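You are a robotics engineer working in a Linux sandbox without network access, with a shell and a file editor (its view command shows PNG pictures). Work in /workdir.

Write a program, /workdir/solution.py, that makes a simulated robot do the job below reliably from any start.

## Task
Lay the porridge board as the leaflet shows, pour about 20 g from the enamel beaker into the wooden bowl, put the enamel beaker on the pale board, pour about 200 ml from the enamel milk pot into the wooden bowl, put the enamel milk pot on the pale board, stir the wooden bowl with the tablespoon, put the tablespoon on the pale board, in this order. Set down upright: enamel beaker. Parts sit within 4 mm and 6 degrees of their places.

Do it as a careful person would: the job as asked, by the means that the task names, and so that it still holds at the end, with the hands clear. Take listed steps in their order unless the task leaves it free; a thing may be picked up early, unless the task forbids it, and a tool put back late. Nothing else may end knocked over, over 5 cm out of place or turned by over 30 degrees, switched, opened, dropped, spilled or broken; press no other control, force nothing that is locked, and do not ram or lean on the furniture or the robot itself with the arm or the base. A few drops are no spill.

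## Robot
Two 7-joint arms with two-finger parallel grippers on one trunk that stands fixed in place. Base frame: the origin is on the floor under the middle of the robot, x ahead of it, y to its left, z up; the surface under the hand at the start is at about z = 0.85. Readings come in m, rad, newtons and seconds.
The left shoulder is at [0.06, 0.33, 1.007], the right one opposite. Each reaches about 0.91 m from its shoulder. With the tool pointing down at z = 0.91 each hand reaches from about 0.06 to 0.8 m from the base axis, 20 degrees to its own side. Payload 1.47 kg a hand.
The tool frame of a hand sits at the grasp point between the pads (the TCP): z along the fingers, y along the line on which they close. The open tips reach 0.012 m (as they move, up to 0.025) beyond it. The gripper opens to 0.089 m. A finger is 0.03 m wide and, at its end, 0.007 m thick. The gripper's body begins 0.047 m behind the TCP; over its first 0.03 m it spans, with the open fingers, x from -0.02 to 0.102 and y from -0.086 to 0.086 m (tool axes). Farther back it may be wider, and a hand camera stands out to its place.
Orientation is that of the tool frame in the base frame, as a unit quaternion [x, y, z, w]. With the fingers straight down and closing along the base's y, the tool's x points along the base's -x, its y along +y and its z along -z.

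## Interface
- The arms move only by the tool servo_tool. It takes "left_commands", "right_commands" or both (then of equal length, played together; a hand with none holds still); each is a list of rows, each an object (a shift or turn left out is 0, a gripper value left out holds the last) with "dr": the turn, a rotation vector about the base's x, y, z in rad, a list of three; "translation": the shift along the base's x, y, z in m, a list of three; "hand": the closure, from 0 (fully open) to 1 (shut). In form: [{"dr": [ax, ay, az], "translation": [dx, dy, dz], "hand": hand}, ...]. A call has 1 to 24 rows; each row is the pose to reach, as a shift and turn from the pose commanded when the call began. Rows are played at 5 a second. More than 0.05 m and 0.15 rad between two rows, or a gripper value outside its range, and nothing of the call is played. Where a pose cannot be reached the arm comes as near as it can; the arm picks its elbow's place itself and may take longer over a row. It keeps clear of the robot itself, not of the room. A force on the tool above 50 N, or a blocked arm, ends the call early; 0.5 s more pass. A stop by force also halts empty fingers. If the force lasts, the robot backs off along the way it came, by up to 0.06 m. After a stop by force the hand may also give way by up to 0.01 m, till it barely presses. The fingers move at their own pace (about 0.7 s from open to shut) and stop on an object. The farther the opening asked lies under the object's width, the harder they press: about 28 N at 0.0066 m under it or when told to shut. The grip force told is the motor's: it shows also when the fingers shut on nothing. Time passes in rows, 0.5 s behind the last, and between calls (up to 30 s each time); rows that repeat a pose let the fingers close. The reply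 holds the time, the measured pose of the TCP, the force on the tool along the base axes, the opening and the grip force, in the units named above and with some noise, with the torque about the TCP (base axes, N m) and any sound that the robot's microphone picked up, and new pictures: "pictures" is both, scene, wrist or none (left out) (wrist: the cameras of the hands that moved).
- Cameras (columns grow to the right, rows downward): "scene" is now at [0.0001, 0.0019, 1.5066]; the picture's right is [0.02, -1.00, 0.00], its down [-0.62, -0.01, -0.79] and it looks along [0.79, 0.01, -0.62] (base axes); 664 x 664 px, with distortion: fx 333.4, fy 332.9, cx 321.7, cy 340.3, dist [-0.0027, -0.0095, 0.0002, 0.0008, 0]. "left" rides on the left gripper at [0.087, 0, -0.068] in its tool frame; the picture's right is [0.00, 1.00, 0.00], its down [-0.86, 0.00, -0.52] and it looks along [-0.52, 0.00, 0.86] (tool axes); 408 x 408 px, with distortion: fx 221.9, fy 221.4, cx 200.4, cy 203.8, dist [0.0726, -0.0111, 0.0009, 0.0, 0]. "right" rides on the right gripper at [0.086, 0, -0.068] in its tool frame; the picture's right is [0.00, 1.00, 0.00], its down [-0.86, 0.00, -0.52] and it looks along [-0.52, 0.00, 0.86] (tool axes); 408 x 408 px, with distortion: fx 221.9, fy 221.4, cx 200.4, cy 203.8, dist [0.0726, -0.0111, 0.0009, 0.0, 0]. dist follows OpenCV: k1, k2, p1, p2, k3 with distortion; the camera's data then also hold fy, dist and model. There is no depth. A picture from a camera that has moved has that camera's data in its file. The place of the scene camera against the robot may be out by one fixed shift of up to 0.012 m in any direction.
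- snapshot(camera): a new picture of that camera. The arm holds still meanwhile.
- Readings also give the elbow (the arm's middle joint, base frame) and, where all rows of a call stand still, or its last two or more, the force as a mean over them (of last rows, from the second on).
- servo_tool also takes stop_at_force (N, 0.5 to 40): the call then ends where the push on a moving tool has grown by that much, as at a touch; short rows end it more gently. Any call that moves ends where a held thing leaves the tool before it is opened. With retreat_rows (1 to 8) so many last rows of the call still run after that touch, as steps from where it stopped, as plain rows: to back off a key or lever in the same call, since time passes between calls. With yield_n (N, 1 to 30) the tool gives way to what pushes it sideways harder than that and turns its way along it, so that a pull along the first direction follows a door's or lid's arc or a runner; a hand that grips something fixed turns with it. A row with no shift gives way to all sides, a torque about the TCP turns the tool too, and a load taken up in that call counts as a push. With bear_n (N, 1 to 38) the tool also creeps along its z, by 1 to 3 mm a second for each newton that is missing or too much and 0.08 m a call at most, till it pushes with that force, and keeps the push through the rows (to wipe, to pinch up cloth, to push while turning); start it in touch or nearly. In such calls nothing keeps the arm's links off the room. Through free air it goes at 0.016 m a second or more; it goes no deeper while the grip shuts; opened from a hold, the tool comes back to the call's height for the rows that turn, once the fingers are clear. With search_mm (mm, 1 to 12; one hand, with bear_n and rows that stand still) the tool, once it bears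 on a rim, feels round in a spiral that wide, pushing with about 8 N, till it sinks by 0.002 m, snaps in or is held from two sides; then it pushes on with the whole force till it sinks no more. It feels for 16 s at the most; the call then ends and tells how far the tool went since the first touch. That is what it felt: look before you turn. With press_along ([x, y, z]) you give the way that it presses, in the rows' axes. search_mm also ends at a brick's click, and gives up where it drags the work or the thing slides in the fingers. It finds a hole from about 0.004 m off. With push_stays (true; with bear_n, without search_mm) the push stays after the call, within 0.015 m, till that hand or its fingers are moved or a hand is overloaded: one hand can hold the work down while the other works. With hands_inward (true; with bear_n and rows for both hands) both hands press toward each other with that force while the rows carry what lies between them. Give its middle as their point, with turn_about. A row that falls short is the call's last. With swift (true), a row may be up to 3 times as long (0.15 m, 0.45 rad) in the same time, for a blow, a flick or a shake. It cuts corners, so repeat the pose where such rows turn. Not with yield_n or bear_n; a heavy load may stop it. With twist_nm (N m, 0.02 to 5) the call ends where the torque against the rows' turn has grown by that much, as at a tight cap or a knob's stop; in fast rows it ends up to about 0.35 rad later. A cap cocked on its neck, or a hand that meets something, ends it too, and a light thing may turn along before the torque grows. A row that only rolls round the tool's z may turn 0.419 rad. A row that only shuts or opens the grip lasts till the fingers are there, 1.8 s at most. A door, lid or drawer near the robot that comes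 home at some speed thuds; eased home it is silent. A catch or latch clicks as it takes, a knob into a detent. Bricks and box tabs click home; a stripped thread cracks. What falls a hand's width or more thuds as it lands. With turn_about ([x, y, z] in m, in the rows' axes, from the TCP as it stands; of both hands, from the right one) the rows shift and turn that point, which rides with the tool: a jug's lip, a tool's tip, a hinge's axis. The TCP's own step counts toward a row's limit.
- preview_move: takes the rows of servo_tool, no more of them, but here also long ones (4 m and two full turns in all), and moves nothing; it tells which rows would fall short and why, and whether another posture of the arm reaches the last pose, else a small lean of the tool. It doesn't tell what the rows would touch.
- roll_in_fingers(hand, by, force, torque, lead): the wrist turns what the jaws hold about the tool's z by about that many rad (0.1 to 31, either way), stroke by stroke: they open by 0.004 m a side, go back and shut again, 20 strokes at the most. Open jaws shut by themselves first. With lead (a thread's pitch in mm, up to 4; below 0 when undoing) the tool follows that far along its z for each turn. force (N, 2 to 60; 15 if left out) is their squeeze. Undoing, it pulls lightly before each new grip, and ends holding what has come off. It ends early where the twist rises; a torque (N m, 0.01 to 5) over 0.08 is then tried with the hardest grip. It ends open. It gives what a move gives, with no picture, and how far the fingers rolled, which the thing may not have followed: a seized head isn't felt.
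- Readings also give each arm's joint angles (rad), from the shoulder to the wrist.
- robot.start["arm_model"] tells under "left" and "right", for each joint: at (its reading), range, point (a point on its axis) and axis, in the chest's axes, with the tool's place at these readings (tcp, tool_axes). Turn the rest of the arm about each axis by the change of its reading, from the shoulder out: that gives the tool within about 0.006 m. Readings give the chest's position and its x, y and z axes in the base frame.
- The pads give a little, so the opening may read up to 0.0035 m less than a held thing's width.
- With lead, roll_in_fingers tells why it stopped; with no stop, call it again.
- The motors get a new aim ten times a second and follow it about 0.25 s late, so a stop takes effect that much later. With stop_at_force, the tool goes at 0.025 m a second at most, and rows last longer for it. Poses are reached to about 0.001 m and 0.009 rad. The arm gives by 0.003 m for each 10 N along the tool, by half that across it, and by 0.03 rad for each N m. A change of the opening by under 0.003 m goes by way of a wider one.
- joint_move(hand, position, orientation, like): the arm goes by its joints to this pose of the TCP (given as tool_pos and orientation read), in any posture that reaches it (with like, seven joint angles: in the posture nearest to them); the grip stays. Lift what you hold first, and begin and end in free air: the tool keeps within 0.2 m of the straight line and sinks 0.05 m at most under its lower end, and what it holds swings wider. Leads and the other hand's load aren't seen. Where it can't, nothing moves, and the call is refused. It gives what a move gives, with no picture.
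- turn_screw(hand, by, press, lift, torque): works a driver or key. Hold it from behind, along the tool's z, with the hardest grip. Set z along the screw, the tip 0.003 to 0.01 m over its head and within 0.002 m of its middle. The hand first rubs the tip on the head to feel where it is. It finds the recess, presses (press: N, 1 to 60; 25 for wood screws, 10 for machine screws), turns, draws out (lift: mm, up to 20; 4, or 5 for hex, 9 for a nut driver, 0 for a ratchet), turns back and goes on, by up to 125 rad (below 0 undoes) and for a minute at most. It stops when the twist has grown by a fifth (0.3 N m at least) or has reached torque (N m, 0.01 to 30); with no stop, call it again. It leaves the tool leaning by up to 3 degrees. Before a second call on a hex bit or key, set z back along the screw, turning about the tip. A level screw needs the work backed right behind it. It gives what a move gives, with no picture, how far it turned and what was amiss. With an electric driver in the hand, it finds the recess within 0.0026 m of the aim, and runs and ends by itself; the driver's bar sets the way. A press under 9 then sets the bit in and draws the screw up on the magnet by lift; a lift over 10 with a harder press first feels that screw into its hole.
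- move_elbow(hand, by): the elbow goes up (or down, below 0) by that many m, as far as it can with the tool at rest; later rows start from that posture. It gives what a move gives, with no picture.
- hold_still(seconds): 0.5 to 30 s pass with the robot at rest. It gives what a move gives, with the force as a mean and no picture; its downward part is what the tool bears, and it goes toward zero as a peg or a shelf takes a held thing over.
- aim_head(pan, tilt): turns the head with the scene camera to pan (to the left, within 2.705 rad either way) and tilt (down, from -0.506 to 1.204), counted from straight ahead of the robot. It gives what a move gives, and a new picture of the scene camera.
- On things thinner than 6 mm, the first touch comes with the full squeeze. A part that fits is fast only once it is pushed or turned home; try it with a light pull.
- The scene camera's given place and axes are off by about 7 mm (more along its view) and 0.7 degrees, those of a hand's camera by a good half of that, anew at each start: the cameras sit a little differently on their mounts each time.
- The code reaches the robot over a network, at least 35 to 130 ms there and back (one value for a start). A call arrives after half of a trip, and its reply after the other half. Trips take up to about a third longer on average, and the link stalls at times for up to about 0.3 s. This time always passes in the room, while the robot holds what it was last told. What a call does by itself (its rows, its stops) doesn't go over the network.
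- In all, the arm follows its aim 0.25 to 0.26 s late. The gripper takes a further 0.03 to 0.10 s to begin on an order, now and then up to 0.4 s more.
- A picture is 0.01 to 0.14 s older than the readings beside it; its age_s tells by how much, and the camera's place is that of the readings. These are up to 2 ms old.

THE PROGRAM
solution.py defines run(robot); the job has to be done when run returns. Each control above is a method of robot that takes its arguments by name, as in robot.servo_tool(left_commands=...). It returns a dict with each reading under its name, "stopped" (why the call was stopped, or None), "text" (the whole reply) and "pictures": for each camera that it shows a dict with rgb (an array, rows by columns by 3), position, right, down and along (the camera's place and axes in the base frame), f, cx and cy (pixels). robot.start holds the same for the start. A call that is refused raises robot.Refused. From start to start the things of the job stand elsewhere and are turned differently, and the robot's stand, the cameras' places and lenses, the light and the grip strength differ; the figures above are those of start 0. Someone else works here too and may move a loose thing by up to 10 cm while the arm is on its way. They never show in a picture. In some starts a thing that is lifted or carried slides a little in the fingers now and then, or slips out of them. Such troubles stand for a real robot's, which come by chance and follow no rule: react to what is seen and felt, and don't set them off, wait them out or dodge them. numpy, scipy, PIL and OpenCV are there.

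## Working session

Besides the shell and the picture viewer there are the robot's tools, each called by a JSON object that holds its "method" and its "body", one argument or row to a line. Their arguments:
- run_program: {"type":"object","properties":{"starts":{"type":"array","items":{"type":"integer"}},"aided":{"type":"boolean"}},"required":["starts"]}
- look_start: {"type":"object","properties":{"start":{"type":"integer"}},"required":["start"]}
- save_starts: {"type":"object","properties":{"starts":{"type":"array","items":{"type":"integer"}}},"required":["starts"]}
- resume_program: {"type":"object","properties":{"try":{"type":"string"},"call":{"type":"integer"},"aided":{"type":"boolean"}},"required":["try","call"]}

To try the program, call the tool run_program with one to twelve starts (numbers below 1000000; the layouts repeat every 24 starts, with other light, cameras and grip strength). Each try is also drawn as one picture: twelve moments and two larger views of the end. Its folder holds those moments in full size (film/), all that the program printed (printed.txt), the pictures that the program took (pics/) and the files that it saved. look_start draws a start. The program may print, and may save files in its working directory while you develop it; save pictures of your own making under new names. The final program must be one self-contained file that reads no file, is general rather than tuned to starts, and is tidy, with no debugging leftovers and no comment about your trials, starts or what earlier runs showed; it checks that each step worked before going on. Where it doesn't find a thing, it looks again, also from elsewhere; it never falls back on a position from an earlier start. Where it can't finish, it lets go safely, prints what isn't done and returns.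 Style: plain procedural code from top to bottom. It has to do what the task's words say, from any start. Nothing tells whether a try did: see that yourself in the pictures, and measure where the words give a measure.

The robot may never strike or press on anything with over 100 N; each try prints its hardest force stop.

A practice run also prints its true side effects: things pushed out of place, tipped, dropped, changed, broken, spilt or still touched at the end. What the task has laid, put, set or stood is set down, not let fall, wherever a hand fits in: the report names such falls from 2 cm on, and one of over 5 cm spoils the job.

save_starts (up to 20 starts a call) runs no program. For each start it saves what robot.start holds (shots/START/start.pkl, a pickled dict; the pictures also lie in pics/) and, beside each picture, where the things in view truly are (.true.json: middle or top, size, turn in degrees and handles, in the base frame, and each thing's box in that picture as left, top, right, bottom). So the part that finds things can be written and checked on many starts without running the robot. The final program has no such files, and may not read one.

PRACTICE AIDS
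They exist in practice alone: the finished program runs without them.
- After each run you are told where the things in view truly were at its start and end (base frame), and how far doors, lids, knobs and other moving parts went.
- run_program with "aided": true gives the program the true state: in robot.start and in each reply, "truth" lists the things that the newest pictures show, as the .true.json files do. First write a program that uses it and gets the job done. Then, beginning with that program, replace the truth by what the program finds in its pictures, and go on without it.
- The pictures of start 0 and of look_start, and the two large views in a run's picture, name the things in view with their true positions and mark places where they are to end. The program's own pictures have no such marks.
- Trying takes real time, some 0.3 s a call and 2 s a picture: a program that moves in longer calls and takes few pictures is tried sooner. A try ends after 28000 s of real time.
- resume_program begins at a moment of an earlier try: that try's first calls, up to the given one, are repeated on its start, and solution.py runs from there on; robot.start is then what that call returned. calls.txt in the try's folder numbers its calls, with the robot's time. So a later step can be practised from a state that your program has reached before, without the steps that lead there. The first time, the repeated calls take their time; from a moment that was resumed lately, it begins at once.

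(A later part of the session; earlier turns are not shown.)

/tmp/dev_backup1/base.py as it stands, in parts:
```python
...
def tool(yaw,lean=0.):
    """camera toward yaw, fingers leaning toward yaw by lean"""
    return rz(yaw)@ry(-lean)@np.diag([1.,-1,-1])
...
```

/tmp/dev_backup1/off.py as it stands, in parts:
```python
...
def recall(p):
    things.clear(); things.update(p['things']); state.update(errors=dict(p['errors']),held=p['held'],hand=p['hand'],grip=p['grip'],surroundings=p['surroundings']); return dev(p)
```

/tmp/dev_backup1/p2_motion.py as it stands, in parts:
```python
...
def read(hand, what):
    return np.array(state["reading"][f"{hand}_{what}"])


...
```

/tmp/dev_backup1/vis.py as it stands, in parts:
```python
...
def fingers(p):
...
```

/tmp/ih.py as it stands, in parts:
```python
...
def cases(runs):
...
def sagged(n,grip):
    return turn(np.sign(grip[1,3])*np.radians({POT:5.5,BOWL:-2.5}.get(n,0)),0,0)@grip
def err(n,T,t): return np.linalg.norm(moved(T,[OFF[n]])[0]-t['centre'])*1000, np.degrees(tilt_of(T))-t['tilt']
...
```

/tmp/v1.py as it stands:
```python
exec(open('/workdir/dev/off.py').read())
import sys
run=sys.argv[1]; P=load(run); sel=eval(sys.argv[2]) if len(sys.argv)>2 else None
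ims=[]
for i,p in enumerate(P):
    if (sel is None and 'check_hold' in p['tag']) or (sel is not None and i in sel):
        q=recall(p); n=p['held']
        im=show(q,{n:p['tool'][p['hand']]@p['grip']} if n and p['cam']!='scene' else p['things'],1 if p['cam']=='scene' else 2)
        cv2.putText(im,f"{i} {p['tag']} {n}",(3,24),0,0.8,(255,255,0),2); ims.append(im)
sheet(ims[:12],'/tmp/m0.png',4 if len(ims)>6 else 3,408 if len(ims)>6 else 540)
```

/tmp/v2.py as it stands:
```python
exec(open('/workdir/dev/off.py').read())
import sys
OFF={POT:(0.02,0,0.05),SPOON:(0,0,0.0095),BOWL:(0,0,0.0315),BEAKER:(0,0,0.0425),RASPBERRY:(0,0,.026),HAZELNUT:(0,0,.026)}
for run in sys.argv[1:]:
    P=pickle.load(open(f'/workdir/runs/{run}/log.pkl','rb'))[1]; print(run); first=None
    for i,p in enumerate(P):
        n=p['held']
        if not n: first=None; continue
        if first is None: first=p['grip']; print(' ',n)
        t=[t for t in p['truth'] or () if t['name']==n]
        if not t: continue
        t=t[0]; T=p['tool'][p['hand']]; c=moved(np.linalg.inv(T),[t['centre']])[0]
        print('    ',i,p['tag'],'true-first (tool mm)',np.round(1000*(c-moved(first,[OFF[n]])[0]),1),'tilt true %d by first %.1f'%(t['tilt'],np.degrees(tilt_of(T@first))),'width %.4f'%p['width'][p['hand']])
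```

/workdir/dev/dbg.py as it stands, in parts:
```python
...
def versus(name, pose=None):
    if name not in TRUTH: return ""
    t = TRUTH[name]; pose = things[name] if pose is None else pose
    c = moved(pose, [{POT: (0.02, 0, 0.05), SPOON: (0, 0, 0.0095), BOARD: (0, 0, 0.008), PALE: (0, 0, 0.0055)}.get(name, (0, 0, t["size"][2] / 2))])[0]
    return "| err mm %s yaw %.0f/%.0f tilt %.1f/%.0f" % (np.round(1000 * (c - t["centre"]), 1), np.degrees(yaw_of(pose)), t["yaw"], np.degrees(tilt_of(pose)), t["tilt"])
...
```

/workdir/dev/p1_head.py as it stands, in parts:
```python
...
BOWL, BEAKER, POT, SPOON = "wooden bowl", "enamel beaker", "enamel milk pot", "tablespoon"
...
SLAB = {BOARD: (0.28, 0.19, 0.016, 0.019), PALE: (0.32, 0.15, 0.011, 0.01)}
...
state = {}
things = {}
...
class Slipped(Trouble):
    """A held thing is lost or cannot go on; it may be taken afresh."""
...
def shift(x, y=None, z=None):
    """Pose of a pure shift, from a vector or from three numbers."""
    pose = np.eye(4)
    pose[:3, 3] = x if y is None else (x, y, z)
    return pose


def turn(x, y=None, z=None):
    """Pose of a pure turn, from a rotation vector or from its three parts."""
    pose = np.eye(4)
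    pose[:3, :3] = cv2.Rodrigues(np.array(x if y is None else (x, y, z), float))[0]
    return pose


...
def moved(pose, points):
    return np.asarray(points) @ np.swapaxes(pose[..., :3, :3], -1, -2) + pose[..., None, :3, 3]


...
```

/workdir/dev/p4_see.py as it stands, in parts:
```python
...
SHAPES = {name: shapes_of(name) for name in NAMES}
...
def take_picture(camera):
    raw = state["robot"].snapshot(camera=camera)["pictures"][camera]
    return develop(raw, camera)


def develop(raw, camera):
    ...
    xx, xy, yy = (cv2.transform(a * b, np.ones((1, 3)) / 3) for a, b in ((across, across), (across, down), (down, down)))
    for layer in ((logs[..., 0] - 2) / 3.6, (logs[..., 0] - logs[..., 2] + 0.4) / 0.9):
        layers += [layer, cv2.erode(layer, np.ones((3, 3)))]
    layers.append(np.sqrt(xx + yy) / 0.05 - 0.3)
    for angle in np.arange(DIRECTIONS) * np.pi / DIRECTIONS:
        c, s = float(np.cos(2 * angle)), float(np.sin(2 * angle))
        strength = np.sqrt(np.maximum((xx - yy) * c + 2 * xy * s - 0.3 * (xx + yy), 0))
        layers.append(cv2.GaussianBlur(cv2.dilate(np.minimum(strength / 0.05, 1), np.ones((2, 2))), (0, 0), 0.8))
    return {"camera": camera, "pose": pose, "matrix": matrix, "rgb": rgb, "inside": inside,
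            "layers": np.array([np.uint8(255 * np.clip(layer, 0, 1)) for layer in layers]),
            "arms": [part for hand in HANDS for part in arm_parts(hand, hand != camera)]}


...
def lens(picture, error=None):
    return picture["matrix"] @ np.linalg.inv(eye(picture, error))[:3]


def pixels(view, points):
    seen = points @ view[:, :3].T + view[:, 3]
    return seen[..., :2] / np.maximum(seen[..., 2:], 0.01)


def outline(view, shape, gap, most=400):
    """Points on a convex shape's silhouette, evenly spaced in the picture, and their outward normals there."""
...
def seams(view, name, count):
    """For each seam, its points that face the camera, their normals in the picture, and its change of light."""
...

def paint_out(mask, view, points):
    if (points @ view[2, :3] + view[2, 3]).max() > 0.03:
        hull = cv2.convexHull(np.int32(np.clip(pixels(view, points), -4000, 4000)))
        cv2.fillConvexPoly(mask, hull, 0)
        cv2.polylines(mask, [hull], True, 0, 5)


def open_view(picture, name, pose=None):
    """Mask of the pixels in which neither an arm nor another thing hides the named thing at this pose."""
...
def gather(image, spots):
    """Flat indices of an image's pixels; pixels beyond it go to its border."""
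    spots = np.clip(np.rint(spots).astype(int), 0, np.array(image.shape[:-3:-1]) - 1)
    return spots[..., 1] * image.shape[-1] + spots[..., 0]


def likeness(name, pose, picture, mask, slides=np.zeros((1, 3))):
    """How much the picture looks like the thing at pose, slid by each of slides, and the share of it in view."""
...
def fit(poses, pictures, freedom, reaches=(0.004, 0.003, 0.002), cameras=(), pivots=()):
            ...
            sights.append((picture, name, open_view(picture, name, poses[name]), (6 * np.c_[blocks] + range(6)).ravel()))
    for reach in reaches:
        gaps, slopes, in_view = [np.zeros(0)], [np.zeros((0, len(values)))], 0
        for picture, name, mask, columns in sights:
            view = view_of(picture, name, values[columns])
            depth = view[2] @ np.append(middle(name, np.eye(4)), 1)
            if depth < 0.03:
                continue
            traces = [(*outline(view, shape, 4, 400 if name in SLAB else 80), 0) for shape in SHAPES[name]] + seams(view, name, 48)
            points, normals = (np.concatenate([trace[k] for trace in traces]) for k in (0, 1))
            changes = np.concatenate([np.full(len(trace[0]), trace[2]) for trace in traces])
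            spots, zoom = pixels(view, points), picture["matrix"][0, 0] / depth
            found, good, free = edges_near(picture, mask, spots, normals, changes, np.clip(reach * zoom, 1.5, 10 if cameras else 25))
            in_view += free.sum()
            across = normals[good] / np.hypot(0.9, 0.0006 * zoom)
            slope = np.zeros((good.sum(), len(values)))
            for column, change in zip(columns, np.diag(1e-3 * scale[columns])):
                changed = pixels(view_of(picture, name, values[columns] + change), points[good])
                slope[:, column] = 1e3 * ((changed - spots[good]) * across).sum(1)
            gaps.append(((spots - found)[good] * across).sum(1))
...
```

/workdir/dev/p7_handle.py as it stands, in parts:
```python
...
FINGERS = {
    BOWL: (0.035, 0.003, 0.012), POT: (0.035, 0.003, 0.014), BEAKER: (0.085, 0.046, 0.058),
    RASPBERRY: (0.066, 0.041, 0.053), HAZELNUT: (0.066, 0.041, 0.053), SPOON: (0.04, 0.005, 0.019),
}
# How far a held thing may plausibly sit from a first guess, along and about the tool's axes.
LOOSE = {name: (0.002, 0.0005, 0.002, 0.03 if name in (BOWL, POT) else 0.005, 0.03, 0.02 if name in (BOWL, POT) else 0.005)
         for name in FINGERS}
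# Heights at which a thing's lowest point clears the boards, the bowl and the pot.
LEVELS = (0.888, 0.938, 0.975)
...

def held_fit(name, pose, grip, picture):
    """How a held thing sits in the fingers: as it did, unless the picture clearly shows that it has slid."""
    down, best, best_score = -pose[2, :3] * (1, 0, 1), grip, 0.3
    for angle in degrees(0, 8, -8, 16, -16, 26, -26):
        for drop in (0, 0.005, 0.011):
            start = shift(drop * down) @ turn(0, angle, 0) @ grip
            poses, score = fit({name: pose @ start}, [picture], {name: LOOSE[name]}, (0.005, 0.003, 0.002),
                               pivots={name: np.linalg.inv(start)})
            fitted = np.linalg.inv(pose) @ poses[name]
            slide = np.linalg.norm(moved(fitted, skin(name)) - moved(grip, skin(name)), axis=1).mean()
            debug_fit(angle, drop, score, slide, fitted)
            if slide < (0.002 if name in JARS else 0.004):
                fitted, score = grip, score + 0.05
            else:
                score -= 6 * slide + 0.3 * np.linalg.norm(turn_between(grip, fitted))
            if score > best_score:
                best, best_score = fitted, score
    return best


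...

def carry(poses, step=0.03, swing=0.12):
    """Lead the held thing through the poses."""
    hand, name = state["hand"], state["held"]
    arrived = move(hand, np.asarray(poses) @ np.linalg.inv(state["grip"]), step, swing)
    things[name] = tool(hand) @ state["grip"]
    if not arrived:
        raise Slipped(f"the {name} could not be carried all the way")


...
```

```bash
cd /workdir; cat > /tmp/ih4.py <<'E'
__name__='x'; exec(open('/tmp/ih.py').read())
import time
def strength(name,pose,picture,mask):
    view=lens(picture)@pose
    traces = [(*outline(view, shape, 4, 80), 0) for shape in SHAPES[name]] + seams(view, name, 48)
    points, normals = (np.concatenate([trace[k] for trace in traces]) for k in (0, 1))
    changes = np.concatenate([np.full(len(trace[0]), trace[2]) for trace in traces])
    spots=pixels(view,points); logs=picture['logs']
    line=np.float32(spots[:,None]+normals[:,None]*np.array([-2.5,2.5])[:,None])
    v=cv2.remap(logs,line[...,0],line[...,1],cv2.INTER_LINEAR); rise=v[:,1]-v[:,0]
    tl=np.float32(spots[:,None]+(normals[:,::-1]*(1,-1))[:,None]*np.array([-2.5,2.5])[:,None])
    v=cv2.remap(logs,tl[...,0],tl[...,1],cv2.INTER_LINEAR); along=np.linalg.norm(v[:,1]-v[:,0],axis=1)
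    s=np.maximum(np.linalg.norm(rise,axis=1)*(rise.sum(1)*changes>=0)-along,0); free=mask.ravel()[gather(mask,spots)]>0
    return (np.tanh(s/0.5)*free).sum()/(free.sum()+15)
A=np.arange(-30,31,2); D=(0,0.003,0.006,0.009)
for run,i,p,n,first,t in sorted(cases(('014_start0','014_start1','014_start23','014_start5')),key=lambda c:c[3]):
    if len(sys.argv)>1 and n!=eval(sys.argv[1]): continue
    q=recall(p); T=p['tool'][p['hand']]; g=sagged(n,first) if n==POT else first; q['logs']=np.log(np.maximum(q['rgb'],0)+8)
    mask=open_view(q,n,T@g); down=-T[2,:3]*(1,0,1); out=''
    piv=shift(0,0,0.008 if n!=SPOON else 0.02)
    for f in (lambda X:likeness(n,X,q,mask)[0][0],lambda X:strength(n,X,q,mask)):
        S=np.array([[f(T@shift(d*down)@piv@turn(0,np.radians(a),0)@np.linalg.inv(piv)@g) for d in D] for a in A])
        k=np.unravel_index(S.argmax(),S.shape); near=S[np.abs(A)<=2,:2].max(); far=S[np.abs(A)>=8].max()
        out+=' | best %3d %.3f  %.2f near %.2f far %.2f'%(A[k[0]],D[k[1]],S.max(),near,far)
    print('*' if err(n,T@g,t)[0]>5 else ' ',run[4:],i,n[:12],out)
E
python3 /tmp/ih4.py
```

```text
  start0 66 enamel beake  | best   4 0.000  0.74 near 0.73 far 0.67 | best   6 0.000  0.73 near 0.67 far 0.61
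  start0 68 enamel beake  | best  28 0.006  0.51 near 0.48 far 0.51 | best   8 0.000  0.46 near 0.36 far 0.46
  start0 70 enamel beake  | best   0 0.000  0.74 near 0.74 far 0.65 | best   0 0.000  0.71 near 0.71 far 0.62
  start1 64 enamel beake  | best  -2 0.000  0.76 near 0.76 far 0.61 | best -10 0.000  0.67 near 0.65 far 0.67
  start1 66 enamel beake  | best  26 0.009  0.58 near 0.51 far 0.58 | best  30 0.009  0.52 near 0.47 far 0.52
  start1 68 enamel beake  | best  -2 0.000  0.75 near 0.75 far 0.67 | best   0 0.000  0.67 near 0.67 far 0.64
  start23 46 enamel beake  | best   2 0.000  0.76 near 0.76 far 0.70 | best   4 0.000  0.72 near 0.66 far 0.55
  start23 48 enamel beake  | best   4 0.000  0.76 near 0.75 far 0.72 | best   6 0.000  0.74 near 0.59 far 0.67
  start23 52 enamel beake  | best   0 0.000  0.74 near 0.74 far 0.63 | best   0 0.000  0.59 near 0.59 far 0.48
  start23 54 enamel beake  | best  14 0.003  0.65 near 0.51 far 0.65 | best   6 0.000  0.59 near 0.47 far 0.54
  start23 56 enamel beake  | best   2 0.000  0.70 near 0.70 far 0.61 | best   2 0.000  0.61 near 0.61 far 0.43
  start0 75 enamel milk   | best   0 0.009  0.56 near 0.54 far 0.53 | best  10 0.009  0.40 near 0.30 far 0.40
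  start0 77 enamel milk   | best  -2 0.000  0.50 near 0.50 far 0.48 | best -28 0.000  0.33 near 0.19 far 0.33
  start0 79 enamel milk   | best   2 0.006  0.53 near 0.50 far 0.53 | best  10 0.009  0.43 near 0.20 far 0.43
  start1 73 enamel milk   | best -10 0.009  0.57 near 0.56 far 0.57 | best -22 0.003  0.33 near 0.28 far 0.33
  start1 75 enamel milk   | best   4 0.009  0.56 near 0.54 far 0.55 | best -26 0.000  0.34 near 0.27 far 0.34
  start1 77 enamel milk   | best   0 0.009  0.57 near 0.53 far 0.57 | best -16 0.009  0.35 near 0.17 far 0.35
  start1 82 enamel milk   | best  30 0.000  0.48 near 0.42 far 0.48 | best   2 0.000  0.35 near 0.35 far 0.22
  start1 84 enamel milk   | best  -2 0.000  0.52 near 0.52 far 0.45 | best  -2 0.003  0.31 near 0.31 far 0.28
  start1 86 enamel milk   | best  -4 0.006  0.60 near 0.57 far 0.54 | best  -2 0.000  0.37 near 0.37 far 0.28
  start23 61 enamel milk   | best   0 0.000  0.57 near 0.57 far 0.55 | best   0 0.000  0.33 near 0.33 far 0.24
  start23 63 enamel milk   | best   0 0.000  0.57 near 0.57 far 0.56 | best   0 0.000  0.32 near 0.32 far 0.27
  start23 67 enamel milk   | best   0 0.000  0.50 near 0.50 far 0.49 | best   4 0.003  0.33 near 0.27 far 0.22
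  start23 69 enamel milk   | best  28 0.003  0.51 near 0.46 far 0.51 | best  -6 0.000  0.29 near 0.26 far 0.23
  start23 71 enamel milk   | best   6 0.000  0.51 near 0.51 far 0.50 | best  -2 0.000  0.33 near 0.33 far 0.21
  start0 58 hazelnut jar  | best   2 0.003  0.71 near 0.71 far 0.65 | best   4 0.003  0.72 near 0.71 far 0.59
  start0 60 hazelnut jar  | best  -2 0.000  0.77 near 0.77 far 0.71 | best   0 0.000  0.63 near 0.63 far 0.42
* start1 32 hazelnut jar  | best  -6 0.000  0.65 near 0.61 far 0.64 | best -12 0.000  0.29 near 0.20 far 0.29
* start1 34 hazelnut jar  | best  -8 0.003  0.70 near 0.60 far 0.70 | best -14 0.003  0.41 near 0.21 far 0.41
* start1 40 hazelnut jar  | best  30 0.003  0.56 near 0.46 far 0.56 | best  -8 0.000  0.48 near 0.41 far 0.48
* start1 42 hazelnut jar  | best  28 0.000  0.61 near 0.47 far 0.61 | best  -6 0.000  0.47 near 0.42 far 0.46
* start1 48 hazelnut jar  | best  30 0.009  0.65 near 0.48 far 0.65 | best  20 0.000  0.64 near 0.36 far 0.64
* start1 50 hazelnut jar  | best  20 0.000  0.64 near 0.49 far 0.64 | best  20 0.000  0.66 near 0.37 far 0.66
* start1 56 hazelnut jar  | best  30 0.009  0.66 near 0.50 far 0.66 | best  20 0.000  0.66 near 0.41 far 0.66
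* start1 58 hazelnut jar  | best  30 0.009  0.67 near 0.50 far 0.67 | best  18 0.000  0.64 near 0.42 far 0.64
  start23 32 hazelnut jar  | best  -8 0.000  0.64 near 0.49 far 0.64 | best  -4 0.000  0.62 near 0.56 far 0.61
  start23 38 hazelnut jar  | best  -8 0.000  0.60 near 0.44 far 0.60 | best  -8 0.000  0.31 near 0.29 far 0.31
  start23 40 hazelnut jar  | best  -8 0.009  0.69 near 0.65 far 0.69 | best -30 0.009  0.50 near 0.40 far 0.50
  start0 50 raspberry ja  | best   0 0.000  0.84 near 0.84 far 0.80 | best -16 0.000  0.75 near 0.65 far 0.75
  start0 52 raspberry ja  | best  -8 0.000  0.72 near 0.68 far 0.72 | best  -6 0.000  0.71 near 0.65 far 0.58
  start1 24 raspberry ja  | best -14 0.000  0.81 near 0.80 far 0.81 | best -14 0.000  0.72 near 0.68 far 0.72
  start1 26 raspberry ja  | best -14 0.000  0.73 near 0.73 far 0.73 | best -16 0.000  0.70 near 0.67 far 0.70
  start23 24 raspberry ja  | best -10 0.000  0.77 near 0.77 far 0.77 | best -18 0.000  0.72 near 0.71 far 0.72
  start23 26 raspberry ja  | best   0 0.000  0.78 near 0.78 far 0.72 | best -20 0.000  0.76 near 0.74 far 0.76
  start0 84 tablespoon  | best -30 0.006  0.49 near 0.45 far 0.49 | best   4 0.000  0.37 near 0.31 far 0.32
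  start0 86 tablespoon  | best -10 0.009  0.51 near 0.50 far 0.51 | best  10 0.003  0.60 near 0.45 far 0.60
  start1 91 tablespoon  | best   2 0.003  0.69 near 0.69 far 0.66 | best   6 0.009  0.48 near 0.47 far 0.48
  start1 97 tablespoon  | best  -4 0.009  0.67 near 0.65 far 0.64 | best  -2 0.003  0.40 near 0.40 far 0.30
  start1 103 tablespoon  | best   2 0.006  0.70 near 0.69 far 0.68 | best   4 0.009  0.39 near 0.38 far 0.31
  start1 105 tablespoon  | best -24 0.009  0.53 near 0.49 far 0.53 | best   0 0.000  0.34 near 0.34 far 0.28
  start1 107 tablespoon  | best   0 0.009  0.66 near 0.66 far 0.65 | best   0 0.000  0.57 near 0.57 far 0.52
  start23 77 tablespoon  | best -30 0.003  0.51 near 0.46 far 0.51 | best  -2 0.003  0.45 near 0.45 far 0.43
* start23 79 tablespoon  | best  -4 0.009  0.60 near 0.57 far 0.56 | best   4 0.006  0.62 near 0.52 far 0.54
  start23 83 tablespoon  | best -14 0.009  0.66 near 0.61 far 0.66 | best -14 0.009  0.43 near 0.40 far 0.43
  start23 85 tablespoon  | best -16 0.006  0.53 near 0.49 far 0.53 | best  -6 0.000  0.46 near 0.40 far 0.40
  start23 87 tablespoon  | best -10 0.006  0.65 near 0.60 far 0.65 | best   0 0.009  0.36 near 0.35 far 0.36
  start0 18 wooden bowl  | best  -4 0.006  0.62 near 0.59 far 0.61 | best  -6 0.006  0.46 near 0.43 far 0.41
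* start0 20 wooden bowl  | best  16 0.009  0.66 near 0.56 far 0.66 | best   2 0.009  0.50 near 0.33 far 0.42
  start0 26 wooden bowl  | best  -8 0.009  0.66 near 0.63 far 0.66 | best  -4 0.006  0.51 near 0.48 far 0.48
  start0 28 wooden bowl  | best  -2 0.003  0.65 near 0.65 far 0.64 | best   2 0.000  0.45 near 0.45 far 0.42
  start0 34 wooden bowl  | best  -8 0.003  0.67 near 0.66 far 0.67 | best  -4 0.003  0.54 near 0.50 far 0.53
  start0 36 wooden bowl  | best -14 0.009  0.67 near 0.62 far 0.67 | best  -8 0.006  0.54 near 0.50 far 0.54
  start0 42 wooden bowl  | best -10 0.003  0.67 near 0.66 far 0.67 | best  -6 0.003  0.56 near 0.52 far 0.54
  start0 44 wooden bowl  | best  -8 0.003  0.68 near 0.64 far 0.68 | best  -8 0.006  0.54 near 0.50 far 0.54
  start1 16 wooden bowl  | best -10 0.000  0.67 near 0.63 far 0.67 | best  -6 0.000  0.44 near 0.33 far 0.43
  start1 18 wooden bowl  | best  -8 0.009  0.67 near 0.65 far 0.67 | best  -2 0.003  0.55 near 0.55 far 0.54
  start23 16 wooden bowl  | best  -2 0.000  0.66 near 0.66 far 0.64 | best  -4 0.000  0.39 near 0.38 far 0.33
  start23 18 wooden bowl  | best  -8 0.006  0.66 near 0.65 far 0.66 | best  -6 0.003  0.53 near 0.53 far 0.51
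  start5 16 wooden bowl  | best  26 0.006  0.61 near 0.59 far 0.61 | best -14 0.003  0.42 near 0.34 far 0.42
  start5 18 wooden bowl  | best  24 0.003  0.64 near 0.60 far 0.64 | best  -4 0.003  0.55 near 0.51 far 0.50
  start5 24 wooden bowl  | best  26 0.000  0.66 near 0.61 far 0.66 | best  -4 0.003  0.51 near 0.44 far 0.50
  start5 26 wooden bowl  | best -12 0.006  0.68 near 0.63 far 0.68 | best  -8 0.006  0.52 near 0.44 far 0.52
  start5 32 wooden bowl  | best  26 0.003  0.67 near 0.61 far 0.67 | best -20 0.003  0.48 near 0.36 far 0.48
  start5 34 wooden bowl  | best  30 0.009  0.66 near 0.60 far 0.66 | best -14 0.003  0.45 near 0.34 far 0.45
  start5 40 wooden bowl  | best -14 0.009  0.66 near 0.61 far 0.66 | best  -4 0.000  0.52 near 0.47 far 0.50
  start5 42 wooden bowl  | best -12 0.009  0.65 near 0.61 far 0.65 | best -10 0.003  0.45 near 0.37 far 0.45
```

```bash
cd /workdir; cat > /tmp/ih5.py <<'E'
__name__='x'; exec(open('/tmp/ih.py').read())
import time
def grain(picture):
    """doubled-angle edge field"""
    logs=np.log(np.maximum(picture['rgb'],0)+8)
    across, down = cv2.Sobel(logs, -1, 1, 0, scale=1 / 8), cv2.Sobel(logs, -1, 0, 1, scale=1 / 8)
    xx, xy, yy = (cv2.transform(a * b, np.ones((1, 3)) / 3) for a, b in ((across, across), (across, down), (down, down)))
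    return np.dstack([xx-yy,2*xy])/(xx+yy+float(sys.argv[2])**2)[...,None]
def marks(name,pose,picture):
    view=lens(picture)@pose; mask=open_view(picture,name,pose)
    traces = [(*outline(view, shape, 4, 120), 0) for shape in SHAPES[name]] + seams(view, name, 48)
    points, normals = (np.concatenate([trace[k] for trace in traces]) for k in (0, 1))
    seen=points@view[:,:3].T+view[:,3]
    seen=(seen+np.c_[normals,0*normals[:,0]]*seen[:,2:]*np.arange(-6,6.1,1.5)[:,None,None]).reshape(-1,3)
    spots=seen[:,:2]/seen[:,2:]; free=mask.ravel()[gather(mask,spots)]>0
    points=np.linalg.solve(view[:,:3],(seen-view[:,3]).T).T[free]
    return points,sample(grain(picture),spots[free])
def sample(im,spots): s=np.float32(spots)[None]; return cv2.remap(im,s[...,0],s[...,1],cv2.INTER_LINEAR)[0]
A=np.arange(-30,31,1); D=np.arange(0,0.0121,0.001); ref=None
for run,i,p,n,first,t in sorted(cases(('014_start0','014_start1','014_start23','014_start5')),key=lambda c:c[3]):
    if len(sys.argv)>1 and n not in eval(sys.argv[1]): continue
    q=recall(p); T=p['tool'][p['hand']]; g=sagged(n,first) if n==POT else first
    if ref is None or ref[0] is not first: ref=(first,*marks(n,T@g,q)); continue
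    down=-T[2,:3]*(1,0,1); out=''; G=grain(q); piv=shift(0,0,0.008 if n!=SPOON else 0.02); mask=q['inside']
    def f(X):
        spots=pixels(lens(q)@X,ref[1]); a=ref[2]; b=sample(G,spots); return (a*b).sum()/np.sqrt((a*a).sum()*(b*b).sum()+1e-9)
    S=np.array([[f(T@shift(d*down)@piv@turn(0,np.radians(a),0)@np.linalg.inv(piv)@g) for d in D] for a in A])
    k=np.unravel_index(S.argmax(),S.shape); near=S[np.abs(A)<=1,:2].max(); far=S[np.abs(A)>=6].max()
    X=T@shift(D[k[1]]*down)@piv@turn(0,np.radians(A[k[0]]),0)@np.linalg.inv(piv)@g
    out+=' | best %3d %.3f  %.2f zero %.2f near %.2f far %.2f err %.1f %.0f (was %.1f %.0f)'%(A[k[0]],D[k[1]],S.max(),S[30,0],near,far,*err(n,X,t),*err(n,T@g,t))
    print('*' if err(n,T@g,t)[0]>5 else ' ',run[4:],i,n[:12],out)
E
python3 /tmp/ih5.py NAMES 0.03;  python3 /tmp/ih5.py "(SPOON,BEAKER)" 0.06
```

```text
  start0 68 enamel beake  | best   1 0.000  0.59 zero 0.59 near 0.59 far 0.57 err 0.7 -1 (was 0.9 0)
  start0 70 enamel beake  | best  -3 0.000  0.88 zero 0.78 near 0.84 far 0.82 err 2.2 3 (was 1.4 -0)
  start1 66 enamel beake  | best  28 0.008  0.54 zero 0.49 near 0.51 far 0.54 err 14.2 -27 (was 2.8 1)
  start1 68 enamel beake  | best   0 0.000  0.91 zero 0.91 near 0.91 far 0.79 err 2.9 0 (was 2.9 0)
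  start23 48 enamel beake  | best   0 0.001  0.93 zero 0.89 near 0.93 far 0.82 err 1.1 -0 (was 0.2 -0)
  start23 54 enamel beake  | best   3 0.000  0.52 zero 0.49 near 0.50 far 0.50 err 0.8 -4 (was 0.3 -1)
  start23 56 enamel beake  | best   0 0.000  0.79 zero 0.79 near 0.79 far 0.68 err 0.6 -0 (was 0.6 -0)
  start0 77 enamel milk   | best   0 0.000  0.54 zero 0.54 near 0.54 far 0.45 err 3.0 -0 (was 3.0 -0)
  start0 79 enamel milk   | best   5 0.000  0.66 zero 0.53 near 0.59 far 0.65 err 3.6 -0 (was 4.2 -4)
  start1 75 enamel milk   | best   0 0.000  0.91 zero 0.91 near 0.91 far 0.58 err 2.6 0 (was 2.6 0)
  start1 77 enamel milk   | best  -3 0.001  0.58 zero 0.54 near 0.56 far 0.56 err 3.8 -5 (was 3.8 -2)
  start1 84 enamel milk   | best  -4 0.012  0.34 zero 0.32 near 0.32 far 0.30 err 5.8 3 (was 3.7 3)
  start1 86 enamel milk   | best  -3 0.001  0.58 zero 0.49 near 0.53 far 0.51 err 1.4 -2 (was 1.4 1)
  start23 63 enamel milk   | best   0 0.001  0.83 zero 0.75 near 0.83 far 0.48 err 3.3 -0 (was 2.3 -0)
  start23 69 enamel milk   | best  -7 0.000  0.27 zero 0.19 near 0.20 far 0.27 err 6.3 3 (was 4.9 3)
  start23 71 enamel milk   | best  -1 0.000  0.60 zero 0.56 near 0.60 far 0.48 err 2.9 -0 (was 3.0 1)
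  start0 60 hazelnut jar  | best   0 0.000  0.75 zero 0.75 near 0.75 far 0.69 err 1.6 -0 (was 1.6 -0)
* start1 34 hazelnut jar  | best   1 0.000  0.54 zero 0.54 near 0.54 far 0.47 err 5.5 9 (was 5.4 8)
* start1 42 hazelnut jar  | best   0 0.000  0.94 zero 0.94 near 0.94 far 0.67 err 6.7 -16 (was 6.7 -16)
* start1 50 hazelnut jar  | best   0 0.000  0.95 zero 0.95 near 0.95 far 0.65 err 8.8 -19 (was 8.8 -19)
* start1 58 hazelnut jar  | best   0 0.000  0.94 zero 0.94 near 0.94 far 0.63 err 8.7 -19 (was 8.7 -19)
  start23 40 hazelnut jar  | best   0 0.000  0.66 zero 0.66 near 0.66 far 0.58 err 1.6 0 (was 1.6 0)
  start0 52 raspberry ja  | best   0 0.000  0.64 zero 0.64 near 0.64 far 0.57 err 0.7 -0 (was 0.7 -0)
  start1 26 raspberry ja  | best   1 0.001  0.70 zero 0.66 near 0.70 far 0.66 err 0.5 1 (was 1.2 -0)
  start23 26 raspberry ja  | best   0 0.000  0.71 zero 0.71 near 0.71 far 0.66 err 1.2 -0 (was 1.2 -0)
  start0 86 tablespoon  | best  -1 0.000  0.54 zero 0.54 near 0.54 far 0.53 err 1.8 -1 (was 1.3 -0)
  start1 105 tablespoon  | best  -1 0.001  0.55 zero 0.52 near 0.55 far 0.49 err 2.1 2 (was 1.0 1)
  start1 107 tablespoon  | best   1 0.000  0.57 zero 0.54 near 0.57 far 0.55 err 0.9 0 (was 0.9 1)
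* start23 79 tablespoon  | best   3 0.007  0.55 zero 0.39 near 0.39 far 0.52 err 9.4 -2 (was 8.6 -5)
  start23 85 tablespoon  | best   0 0.001  0.47 zero 0.46 near 0.47 far 0.46 err 3.5 0 (was 2.6 0)
  start23 87 tablespoon  | best   1 0.005  0.54 zero 0.52 near 0.52 far 0.48 err 5.9 2 (was 3.3 1)
* start0 20 wooden bowl  | best   3 0.012  0.66 zero 0.51 near 0.53 far 0.62 err 5.8 4 (was 16.0 2)
  start0 28 wooden bowl  | best   0 0.000  0.88 zero 0.88 near 0.88 far 0.68 err 3.0 4 (was 3.0 4)
  start0 36 wooden bowl  | best   0 0.000  0.90 zero 0.90 near 0.90 far 0.71 err 1.6 2 (was 1.6 2)
  start0 44 wooden bowl  | best   0 0.000  0.91 zero 0.91 near 0.91 far 0.74 err 2.6 1 (was 2.6 1)
  start1 18 wooden bowl  | best   2 0.004  0.71 zero 0.42 near 0.51 far 0.68 err 2.7 3 (was 3.7 2)
  start23 18 wooden bowl  | best   0 0.000  0.82 zero 0.82 near 0.82 far 0.67 err 0.9 2 (was 0.9 2)
  start5 18 wooden bowl  | best   0 0.001  0.80 zero 0.78 near 0.80 far 0.67 err 3.1 -2 (was 2.2 -2)
  start5 26 wooden bowl  | best   0 0.000  0.89 zero 0.89 near 0.89 far 0.75 err 3.1 2 (was 3.1 2)
  start5 34 wooden bowl  | best  -1 0.000  0.82 zero 0.82 near 0.82 far 0.70 err 3.2 -2 (was 3.3 -1)
  start5 42 wooden bowl  | best   0 0.000  0.88 zero 0.88 near 0.88 far 0.71 err 3.5 -1 (was 3.5 -1)
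  start0 68 enamel beake  | best   0 0.000  0.60 zero 0.60 near 0.60 far 0.55 err 0.9 0 (was 0.9 0)
  start0 70 enamel beake  | best  -3 0.000  0.89 zero 0.70 near 0.80 far 0.79 err 2.2 3 (was 1.4 -0)
  start1 66 enamel beake  | best  30 0.008  0.56 zero 0.51 near 0.53 far 0.56 err 14.9 -29 (was 2.8 1)
  start1 68 enamel beake  | best   0 0.000  0.93 zero 0.93 near 0.93 far 0.80 err 2.9 0 (was 2.9 0)
  start23 48 enamel beake  | best   0 0.001  0.94 zero 0.89 near 0.94 far 0.82 err 1.1 -0 (was 0.2 -0)
  start23 54 enamel beake  | best   4 0.000  0.50 zero 0.43 near 0.46 far 0.48 err 1.1 -5 (was 0.3 -1)
  start23 56 enamel beake  | best   0 0.000  0.80 zero 0.80 near 0.80 far 0.68 err 0.6 -0 (was 0.6 -0)
  start0 86 tablespoon  | best   7 0.001  0.55 zero 0.55 near 0.55 far 0.55 err 6.1 7 (was 1.3 -0)
  start1 105 tablespoon  | best  -1 0.001  0.58 zero 0.56 near 0.58 far 0.52 err 2.1 2 (was 1.0 1)
  start1 107 tablespoon  | best   1 0.000  0.58 zero 0.54 near 0.58 far 0.56 err 0.9 0 (was 0.9 1)
* start23 79 tablespoon  | best   3 0.007  0.55 zero 0.41 near 0.41 far 0.52 err 9.4 -2 (was 8.6 -5)
  start23 85 tablespoon  | best  -1 0.001  0.49 zero 0.48 near 0.49 far 0.48 err 3.9 1 (was 2.6 0)
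  start23 87 tablespoon  | best   1 0.005  0.57 zero 0.55 near 0.56 far 0.50 err 5.9 2 (was 3.3 1)
```

```bash
cd /workdir; python3 /tmp/v2.py 014_start0 014_start1 014_start23 014_start5 | cut -c1-120 | awk '/true-first/{n=split($0,a,"[][]"); split(a[2],b," "); if (b[1]^2+b[2]^2+b[3]^2>16) print "   >>" $0; next} {print}' | uniq; python3 /tmp/v1.py 014_start0 "[17,18,19,20,26,28]"
```

```text
014_start0
  wooden bowl
   >>     20 56 check_hold true-first (tool mm) [-2.1  0.  15.9] tilt true 11 by first 12.9 width 0.0071
  wooden bowl
  raspberry jar
  hazelnut jar
  enamel beaker
  enamel milk pot
   >>     75 233 check_hold true-first (tool mm) [-1.7  5.9  4.4] tilt true 6 by first 1.1 width 0.0083
   >>     76 234 keep_track true-first (tool mm) [-1.7  5.9  4.4] tilt true 6 by first 1.1 width 0.0083
   >>     77 237 check_hold true-first (tool mm) [-2.4  5.2  5.4] tilt true 95 by first 89.5 width 0.0083
   >>     78 239 keep_track true-first (tool mm) [0.5 5.6 7.4] tilt true 17 by first 9.9 width 0.0078
   >>     79 241 check_hold true-first (tool mm) [0.3 5.8 8.7] tilt true 17 by first 10.1 width 0.0074
  tablespoon
014_start1
  wooden bowl
  raspberry jar
  hazelnut jar
   >>     32 94 check_hold true-first (tool mm) [-1.1  0.2 -5.8] tilt true 16 by first 0.2 width 0.0504
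   >>     33 95 keep_track true-first (tool mm) [-1.1  0.2 -5.8] tilt true 16 by first 0.2 width 0.0504
   >>     34 97 check_hold true-first (tool mm) [-1.3  0.  -5.3] tilt true 8 by first 15.9 width 0.0504
  hazelnut jar
   >>     40 119 check_hold true-first (tool mm) [ 5.5  0.4 -3.8] tilt true 20 by first 0.2 width 0.0480
   >>     41 120 keep_track true-first (tool mm) [ 5.5  0.4 -3.8] tilt true 20 by first 0.2 width 0.0480
   >>     42 122 check_hold true-first (tool mm) [ 5.9  0.4 -3.2] tilt true 19 by first 2.8 width 0.0480
  hazelnut jar
   >>     48 144 check_hold true-first (tool mm) [ 8.   0.6 -2.3] tilt true 21 by first 0.2 width 0.0473
   >>     49 145 keep_track true-first (tool mm) [ 8.   0.6 -2.3] tilt true 21 by first 0.2 width 0.0473
   >>     50 147 check_hold true-first (tool mm) [ 8.4  0.2 -2.6] tilt true 20 by first 1.0 width 0.0473
  hazelnut jar
   >>     56 169 check_hold true-first (tool mm) [ 8.4  0.1 -2.2] tilt true 20 by first 0.3 width 0.0475
   >>     57 170 keep_track true-first (tool mm) [ 8.7  0.1 -3.2] tilt true 20 by first 0.3 width 0.0475
   >>     58 172 check_hold true-first (tool mm) [ 8.1 -0.2 -3.2] tilt true 20 by first 0.6 width 0.0475
  enamel beaker
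  enamel milk pot
   >>     73 222 check_hold true-first (tool mm) [-1.5  6.6  5.7] tilt true 6 by first 0.9 width 0.0084
   >>     74 223 keep_track true-first (tool mm) [-1.2  6.6  4.7] tilt true 6 by first 0.9 width 0.0084
   >>     75 224 check_hold true-first (tool mm) [-0.7  5.7  4.9] tilt true 6 by first 0.9 width 0.0084
   >>     76 225 keep_track true-first (tool mm) [-0.7  5.7  4.9] tilt true 6 by first 0.9 width 0.0084
   >>     77 227 check_hold true-first (tool mm) [-1.7  6.1  5.9] tilt true 13 by first 12.0 width 0.0081
  enamel milk pot
   >>     82 249 check_hold true-first (tool mm) [0.6 4.7 3.5] tilt true 6 by first 1.0 width 0.0079
   >>     83 250 keep_track true-first (tool mm) [0.6 5.7 3.5] tilt true 6 by first 1.0 width 0.0079
   >>     85 255 keep_track true-first (tool mm) [0.8 5.1 2.9] tilt true 19 by first 20.2 width 0.0079
   >>     86 257 check_hold true-first (tool mm) [-1.2  3.6  4.6] tilt true 18 by first 20.2 width 0.0070
  tablespoon
014_start23
  wooden bowl
  raspberry jar
  hazelnut jar
  enamel beaker
  enamel milk pot
   >>     61 187 check_hold true-first (tool mm) [-0.9 -4.5  1.9] tilt true 7 by first 1.6 width 0.0076
   >>     63 191 check_hold true-first (tool mm) [-0.2 -4.9  2.5] tilt true 4 by first 1.9 width 0.0076
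  enamel milk pot
  tablespoon
   >>     79 245 check_hold true-first (tool mm) [ 7.3 -0.2  4.6] tilt true 12 by first 7.0 width 0.0148
  tablespoon
014_start5
  wooden bowl
   >>     40 118 check_hold true-first (tool mm) [-0.  -0.9 -4.5] tilt true 2 by first 0.3 width 0.0071
```

View /tmp/m0.png

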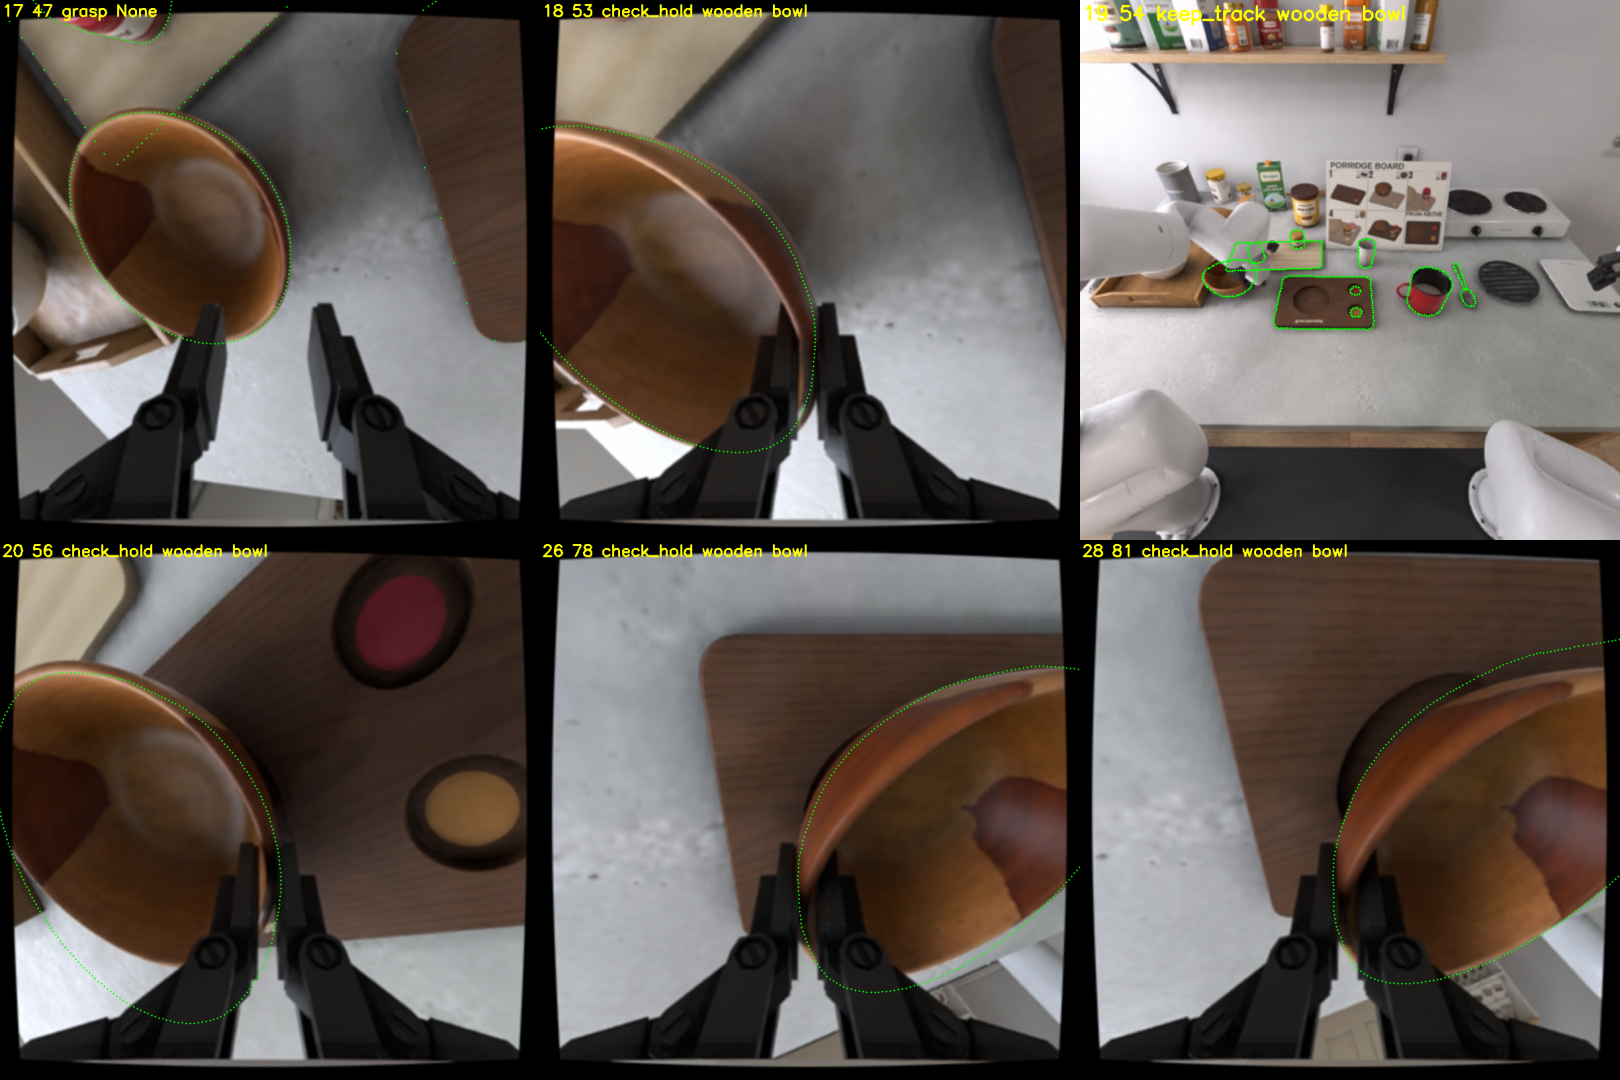

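```bash
cd /workdir; python3 - <<'E'
s=open('dev/p7_handle.py').read()
a=s.index('def held_fit'); b=s.index('def carry(')
new='''def note_looks():
    """Remember the edges in a band round the outline of the thing that has just been gripped."""
    hand, name = state["hand"], state["held"]
    picture, pose = take_picture(hand), tool(hand) @ state["grip"]
    view, mask = lens(picture) @ pose, open_view(picture, name, pose)
    points, normals, _ = contours(view, name)
    seen = points @ view[:, :3].T + view[:, 3]
    seen = (seen + np.pad(normals, ((0, 0), (0, 1))) * seen[:, 2:] * np.linspace(-6, 6, 7)[:, None, None]).reshape(-1, 3)
    points = np.linalg.solve(view[:, :3], (seen - view[:, 3]).T).T
    points = points[mask.ravel()[gather(mask, pixels(view, points))] > 0]
    state["looks"] = points, grain_at(picture, pixels(view, points[None]))[0]


def held_fit(picture):
    """How the held thing sits in the fingers: as it did, unless the picture clearly shows that it has slid."""
    pose, (points, grain) = tool(state["hand"]), state["looks"]
    pads = shift(0, 0, 0.02 if state["held"] == SPOON else 0.008)
    angles, drops = np.mgrid[-24:25:1.5, 0:0.0201:0.00125].reshape(2, -1)
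    grips = np.array([shift(drop * pose[2, :3] * (-1, 0, -1)) @ pads @ turn(0, np.radians(angle), 0) @ np.linalg.inv(pads)
                      for angle, drop in zip(angles, drops)]) @ state["grip"]
    now = grain_at(picture, pixels(lens(picture) @ pose, moved(grips, points)))
    scores = (now * grain).sum((1, 2)) / np.sqrt((now * now).sum((1, 2)) * (grain * grain).sum() + 1e-9)
    scores -= 0.002 * np.abs(angles) + 2 * drops
    best, still = np.argmax(scores), scores[(np.abs(angles) < 2) & (drops < 0.002)].max()
    debug("hold", state["held"], "best %.1f %.4f %.2f still %.2f" % (angles[best], drops[best], scores[best], still))
    return grips[best] if scores[best] > max(still + 0.07, 0.4) else state["grip"]


def check_hold():
    """Look at the held thing and note how it sits in the fingers; return the picture."""
    hand, name = state["hand"], state["held"]
    if not holding():
        raise Slipped(f"the {name} is not in the fingers")
    picture = take_picture(hand)
    state["grip"] = held_fit(picture)
    things[name] = tool(hand) @ state["grip"]
    debug("   width %.4f" % read(hand, "width"), versus(name))
    return picture


'''
s=s[:a]+'''def holding():
    return state["held"] is not None and FINGERS[state["held"]][1] < read(state["hand"], "width") < FINGERS[state["held"]][2]


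'''+new+s[b:]
a=s.index('# How far a held thing may'); b=s.index('# Heights at which')
s=s[:a]+'# How far the full pot sags in the fingers.\nSAG = np.radians(5.5)\n'+s[b:]
open('dev/p7_handle.py','w').write(s)

s=open('dev/p4_see.py').read()
s=s.replace('''def paint_out(''','''def contours(view, name):
    """Points on a thing's silhouettes and seams, their normals in the picture, and their changes of light."""
    traces = [(*outline(view, shape, 4, 400 if name in SLAB else 80), 0) for shape in SHAPES[name]] + seams(view, name, 48)
    points, normals = (np.concatenate([trace[k] for trace in traces]) for k in (0, 1))
    return points, normals, np.concatenate([np.full(len(trace[0]), trace[2]) for trace in traces])


def grain_at(picture, spots):
    """Direction of the edges at n x m spots, as vectors of twice the angle whose length tells their strength."""
    spots = np.float32(spots)
    return cv2.remap(picture["grain"], spots[..., 0], spots[..., 1], cv2.INTER_LINEAR)


def paint_out(''')
s=s.replace('''            traces = [(*outline(view, shape, 4, 400 if name in SLAB else 80), 0) for shape in SHAPES[name]] + seams(view, name, 48)
            points, normals = (np.concatenate([trace[k] for trace in traces]) for k in (0, 1))
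            changes = np.concatenate([np.full(len(trace[0]), trace[2]) for trace in traces])
''','''            points, normals, changes = contours(view, name)
''')
s=s.replace('''"rgb": rgb, "inside": inside,
''','''"rgb": rgb, "inside": inside,
            "grain": np.dstack([xx - yy, 2 * xy]) / (xx + yy + 0.001)[..., None],
''')
open('dev/p4_see.py','w').write(s)
E
cat > /tmp/ih6.py <<'E'
__name__='x'; exec(open('/tmp/ih.py').read())
ref=None; OUT=[]
def debug(*a): OUT[:]=a
for run,i,p,n,first,t in sorted(cases(('014_start0','014_start1','014_start23','014_start5')),key=lambda c:c[3]):
    q=recall(p); T=p['tool'][p['hand']]; g=sagged(n,first) if n==POT else first; state['grip']=g
    if ref is not first:
        ref=first; take_picture=lambda c:q; note_looks(); continue
    t0=time.time(); r=held_fit(q)
    print('*' if err(n,T@g,t)[0]>5 else ' ',run[4:],i,*OUT[1:],'SLID' if r is not g else '','%.1f %.0f'%err(n,T@r,t),'%.2fs'%(time.time()-t0),len(state['looks'][0]))
E
python3 /tmp/ih6.py
```

```text
  start0 68 enamel beaker best 0.0 0.0000 0.58 still 0.58  0.9 0 0.20s 692
  start0 70 enamel beaker best -3.0 0.0000 0.87 still 0.84  1.4 -0 0.09s 692
  start1 66 enamel beaker best 1.5 0.0013 0.50 still 0.50  2.8 1 0.08s 697
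  start1 68 enamel beaker best 0.0 0.0000 0.92 still 0.92  2.9 0 0.07s 697
  start23 48 enamel beaker best 0.0 0.0013 0.92 still 0.92  0.2 -0 0.08s 717
  start23 54 enamel beaker best 3.0 0.0013 0.50 still 0.49  0.3 -1 0.08s 702
  start23 56 enamel beaker best 0.0 0.0000 0.79 still 0.79  0.6 -0 0.11s 702
  start0 77 enamel milk pot best 1.5 0.0000 0.55 still 0.55  3.0 -0 0.07s 330
  start0 79 enamel milk pot best 4.5 0.0013 0.63 still 0.57  4.2 -4 0.09s 330
  start1 75 enamel milk pot best 0.0 0.0000 0.90 still 0.90  2.6 0 0.09s 364
  start1 77 enamel milk pot best -1.5 0.0000 0.58 still 0.58  3.8 -2 0.07s 364
  start1 84 enamel milk pot best 0.0 0.0000 0.37 still 0.37  3.7 3 0.07s 379
  start1 86 enamel milk pot best -3.0 0.0013 0.61 still 0.59  1.4 1 0.07s 379
  start23 63 enamel milk pot best 0.0 0.0013 0.85 still 0.85  2.3 -0 0.07s 359
  start23 69 enamel milk pot best -7.5 0.0000 0.24 still 0.19  4.9 3 0.07s 388
  start23 71 enamel milk pot best 0.0 0.0000 0.57 still 0.57  3.0 1 0.07s 388
  start0 60 hazelnut jar best 0.0 0.0000 0.74 still 0.74  1.6 -0 0.07s 538
* start1 34 hazelnut jar best 1.5 0.0000 0.54 still 0.54  5.4 8 0.07s 693
* start1 42 hazelnut jar best 0.0 0.0000 0.94 still 0.94  6.7 -16 0.08s 708
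* start1 50 hazelnut jar best 0.0 0.0000 0.95 still 0.95  8.8 -19 0.17s 693
* start1 58 hazelnut jar best 0.0 0.0000 0.94 still 0.94  8.7 -19 0.08s 699
  start23 40 hazelnut jar best 0.0 0.0000 0.67 still 0.67  1.6 0 0.09s 698
  start0 52 raspberry jar best 0.0 0.0000 0.65 still 0.65  0.7 -0 0.08s 678
  start1 26 raspberry jar best 1.5 0.0000 0.69 still 0.69  1.2 -0 0.08s 641
  start23 26 raspberry jar best 0.0 0.0000 0.72 still 0.72  1.2 -0 0.09s 730
  start0 86 tablespoon best 4.5 0.0000 0.49 still 0.49  1.3 -0 0.08s 520
  start1 105 tablespoon best -3.0 0.0025 0.50 still 0.50  1.0 1 0.08s 745
  start1 107 tablespoon best 1.5 0.0000 0.54 still 0.54  0.9 1 0.08s 745
* start23 79 tablespoon best 4.5 0.0037 0.52 still 0.38 SLID 8.2 -0 0.09s 523
  start23 85 tablespoon best 1.5 0.0000 0.50 still 0.50  2.6 0 0.09s 608
  start23 87 tablespoon best 1.5 0.0075 0.52 still 0.52  3.3 1 0.07s 608
* start0 20 wooden bowl best 0.0 0.0175 0.66 still 0.51 SLID 1.4 2 0.06s 252
  start0 28 wooden bowl best 0.0 0.0000 0.88 still 0.88  3.0 4 0.06s 265
  start0 36 wooden bowl best 0.0 0.0000 0.90 still 0.90  1.6 2 0.05s 264
  start0 44 wooden bowl best 0.0 0.0000 0.91 still 0.91  2.6 1 0.07s 260
  start1 18 wooden bowl best 0.0 0.0063 0.74 still 0.55 SLID 2.8 2 0.06s 260
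  start23 18 wooden bowl best 0.0 0.0000 0.80 still 0.80  0.9 2 0.06s 269
  start5 18 wooden bowl best 1.5 0.0000 0.77 still 0.77  2.2 -2 0.08s 243
  start5 26 wooden bowl best 0.0 0.0000 0.88 still 0.88  3.1 2 0.06s 247
  start5 34 wooden bowl best 0.0 0.0000 0.81 still 0.81  3.3 -1 0.06s 248
  start5 42 wooden bowl best 0.0 0.0000 0.87 still 0.87  3.5 -1 0.05s 243
```

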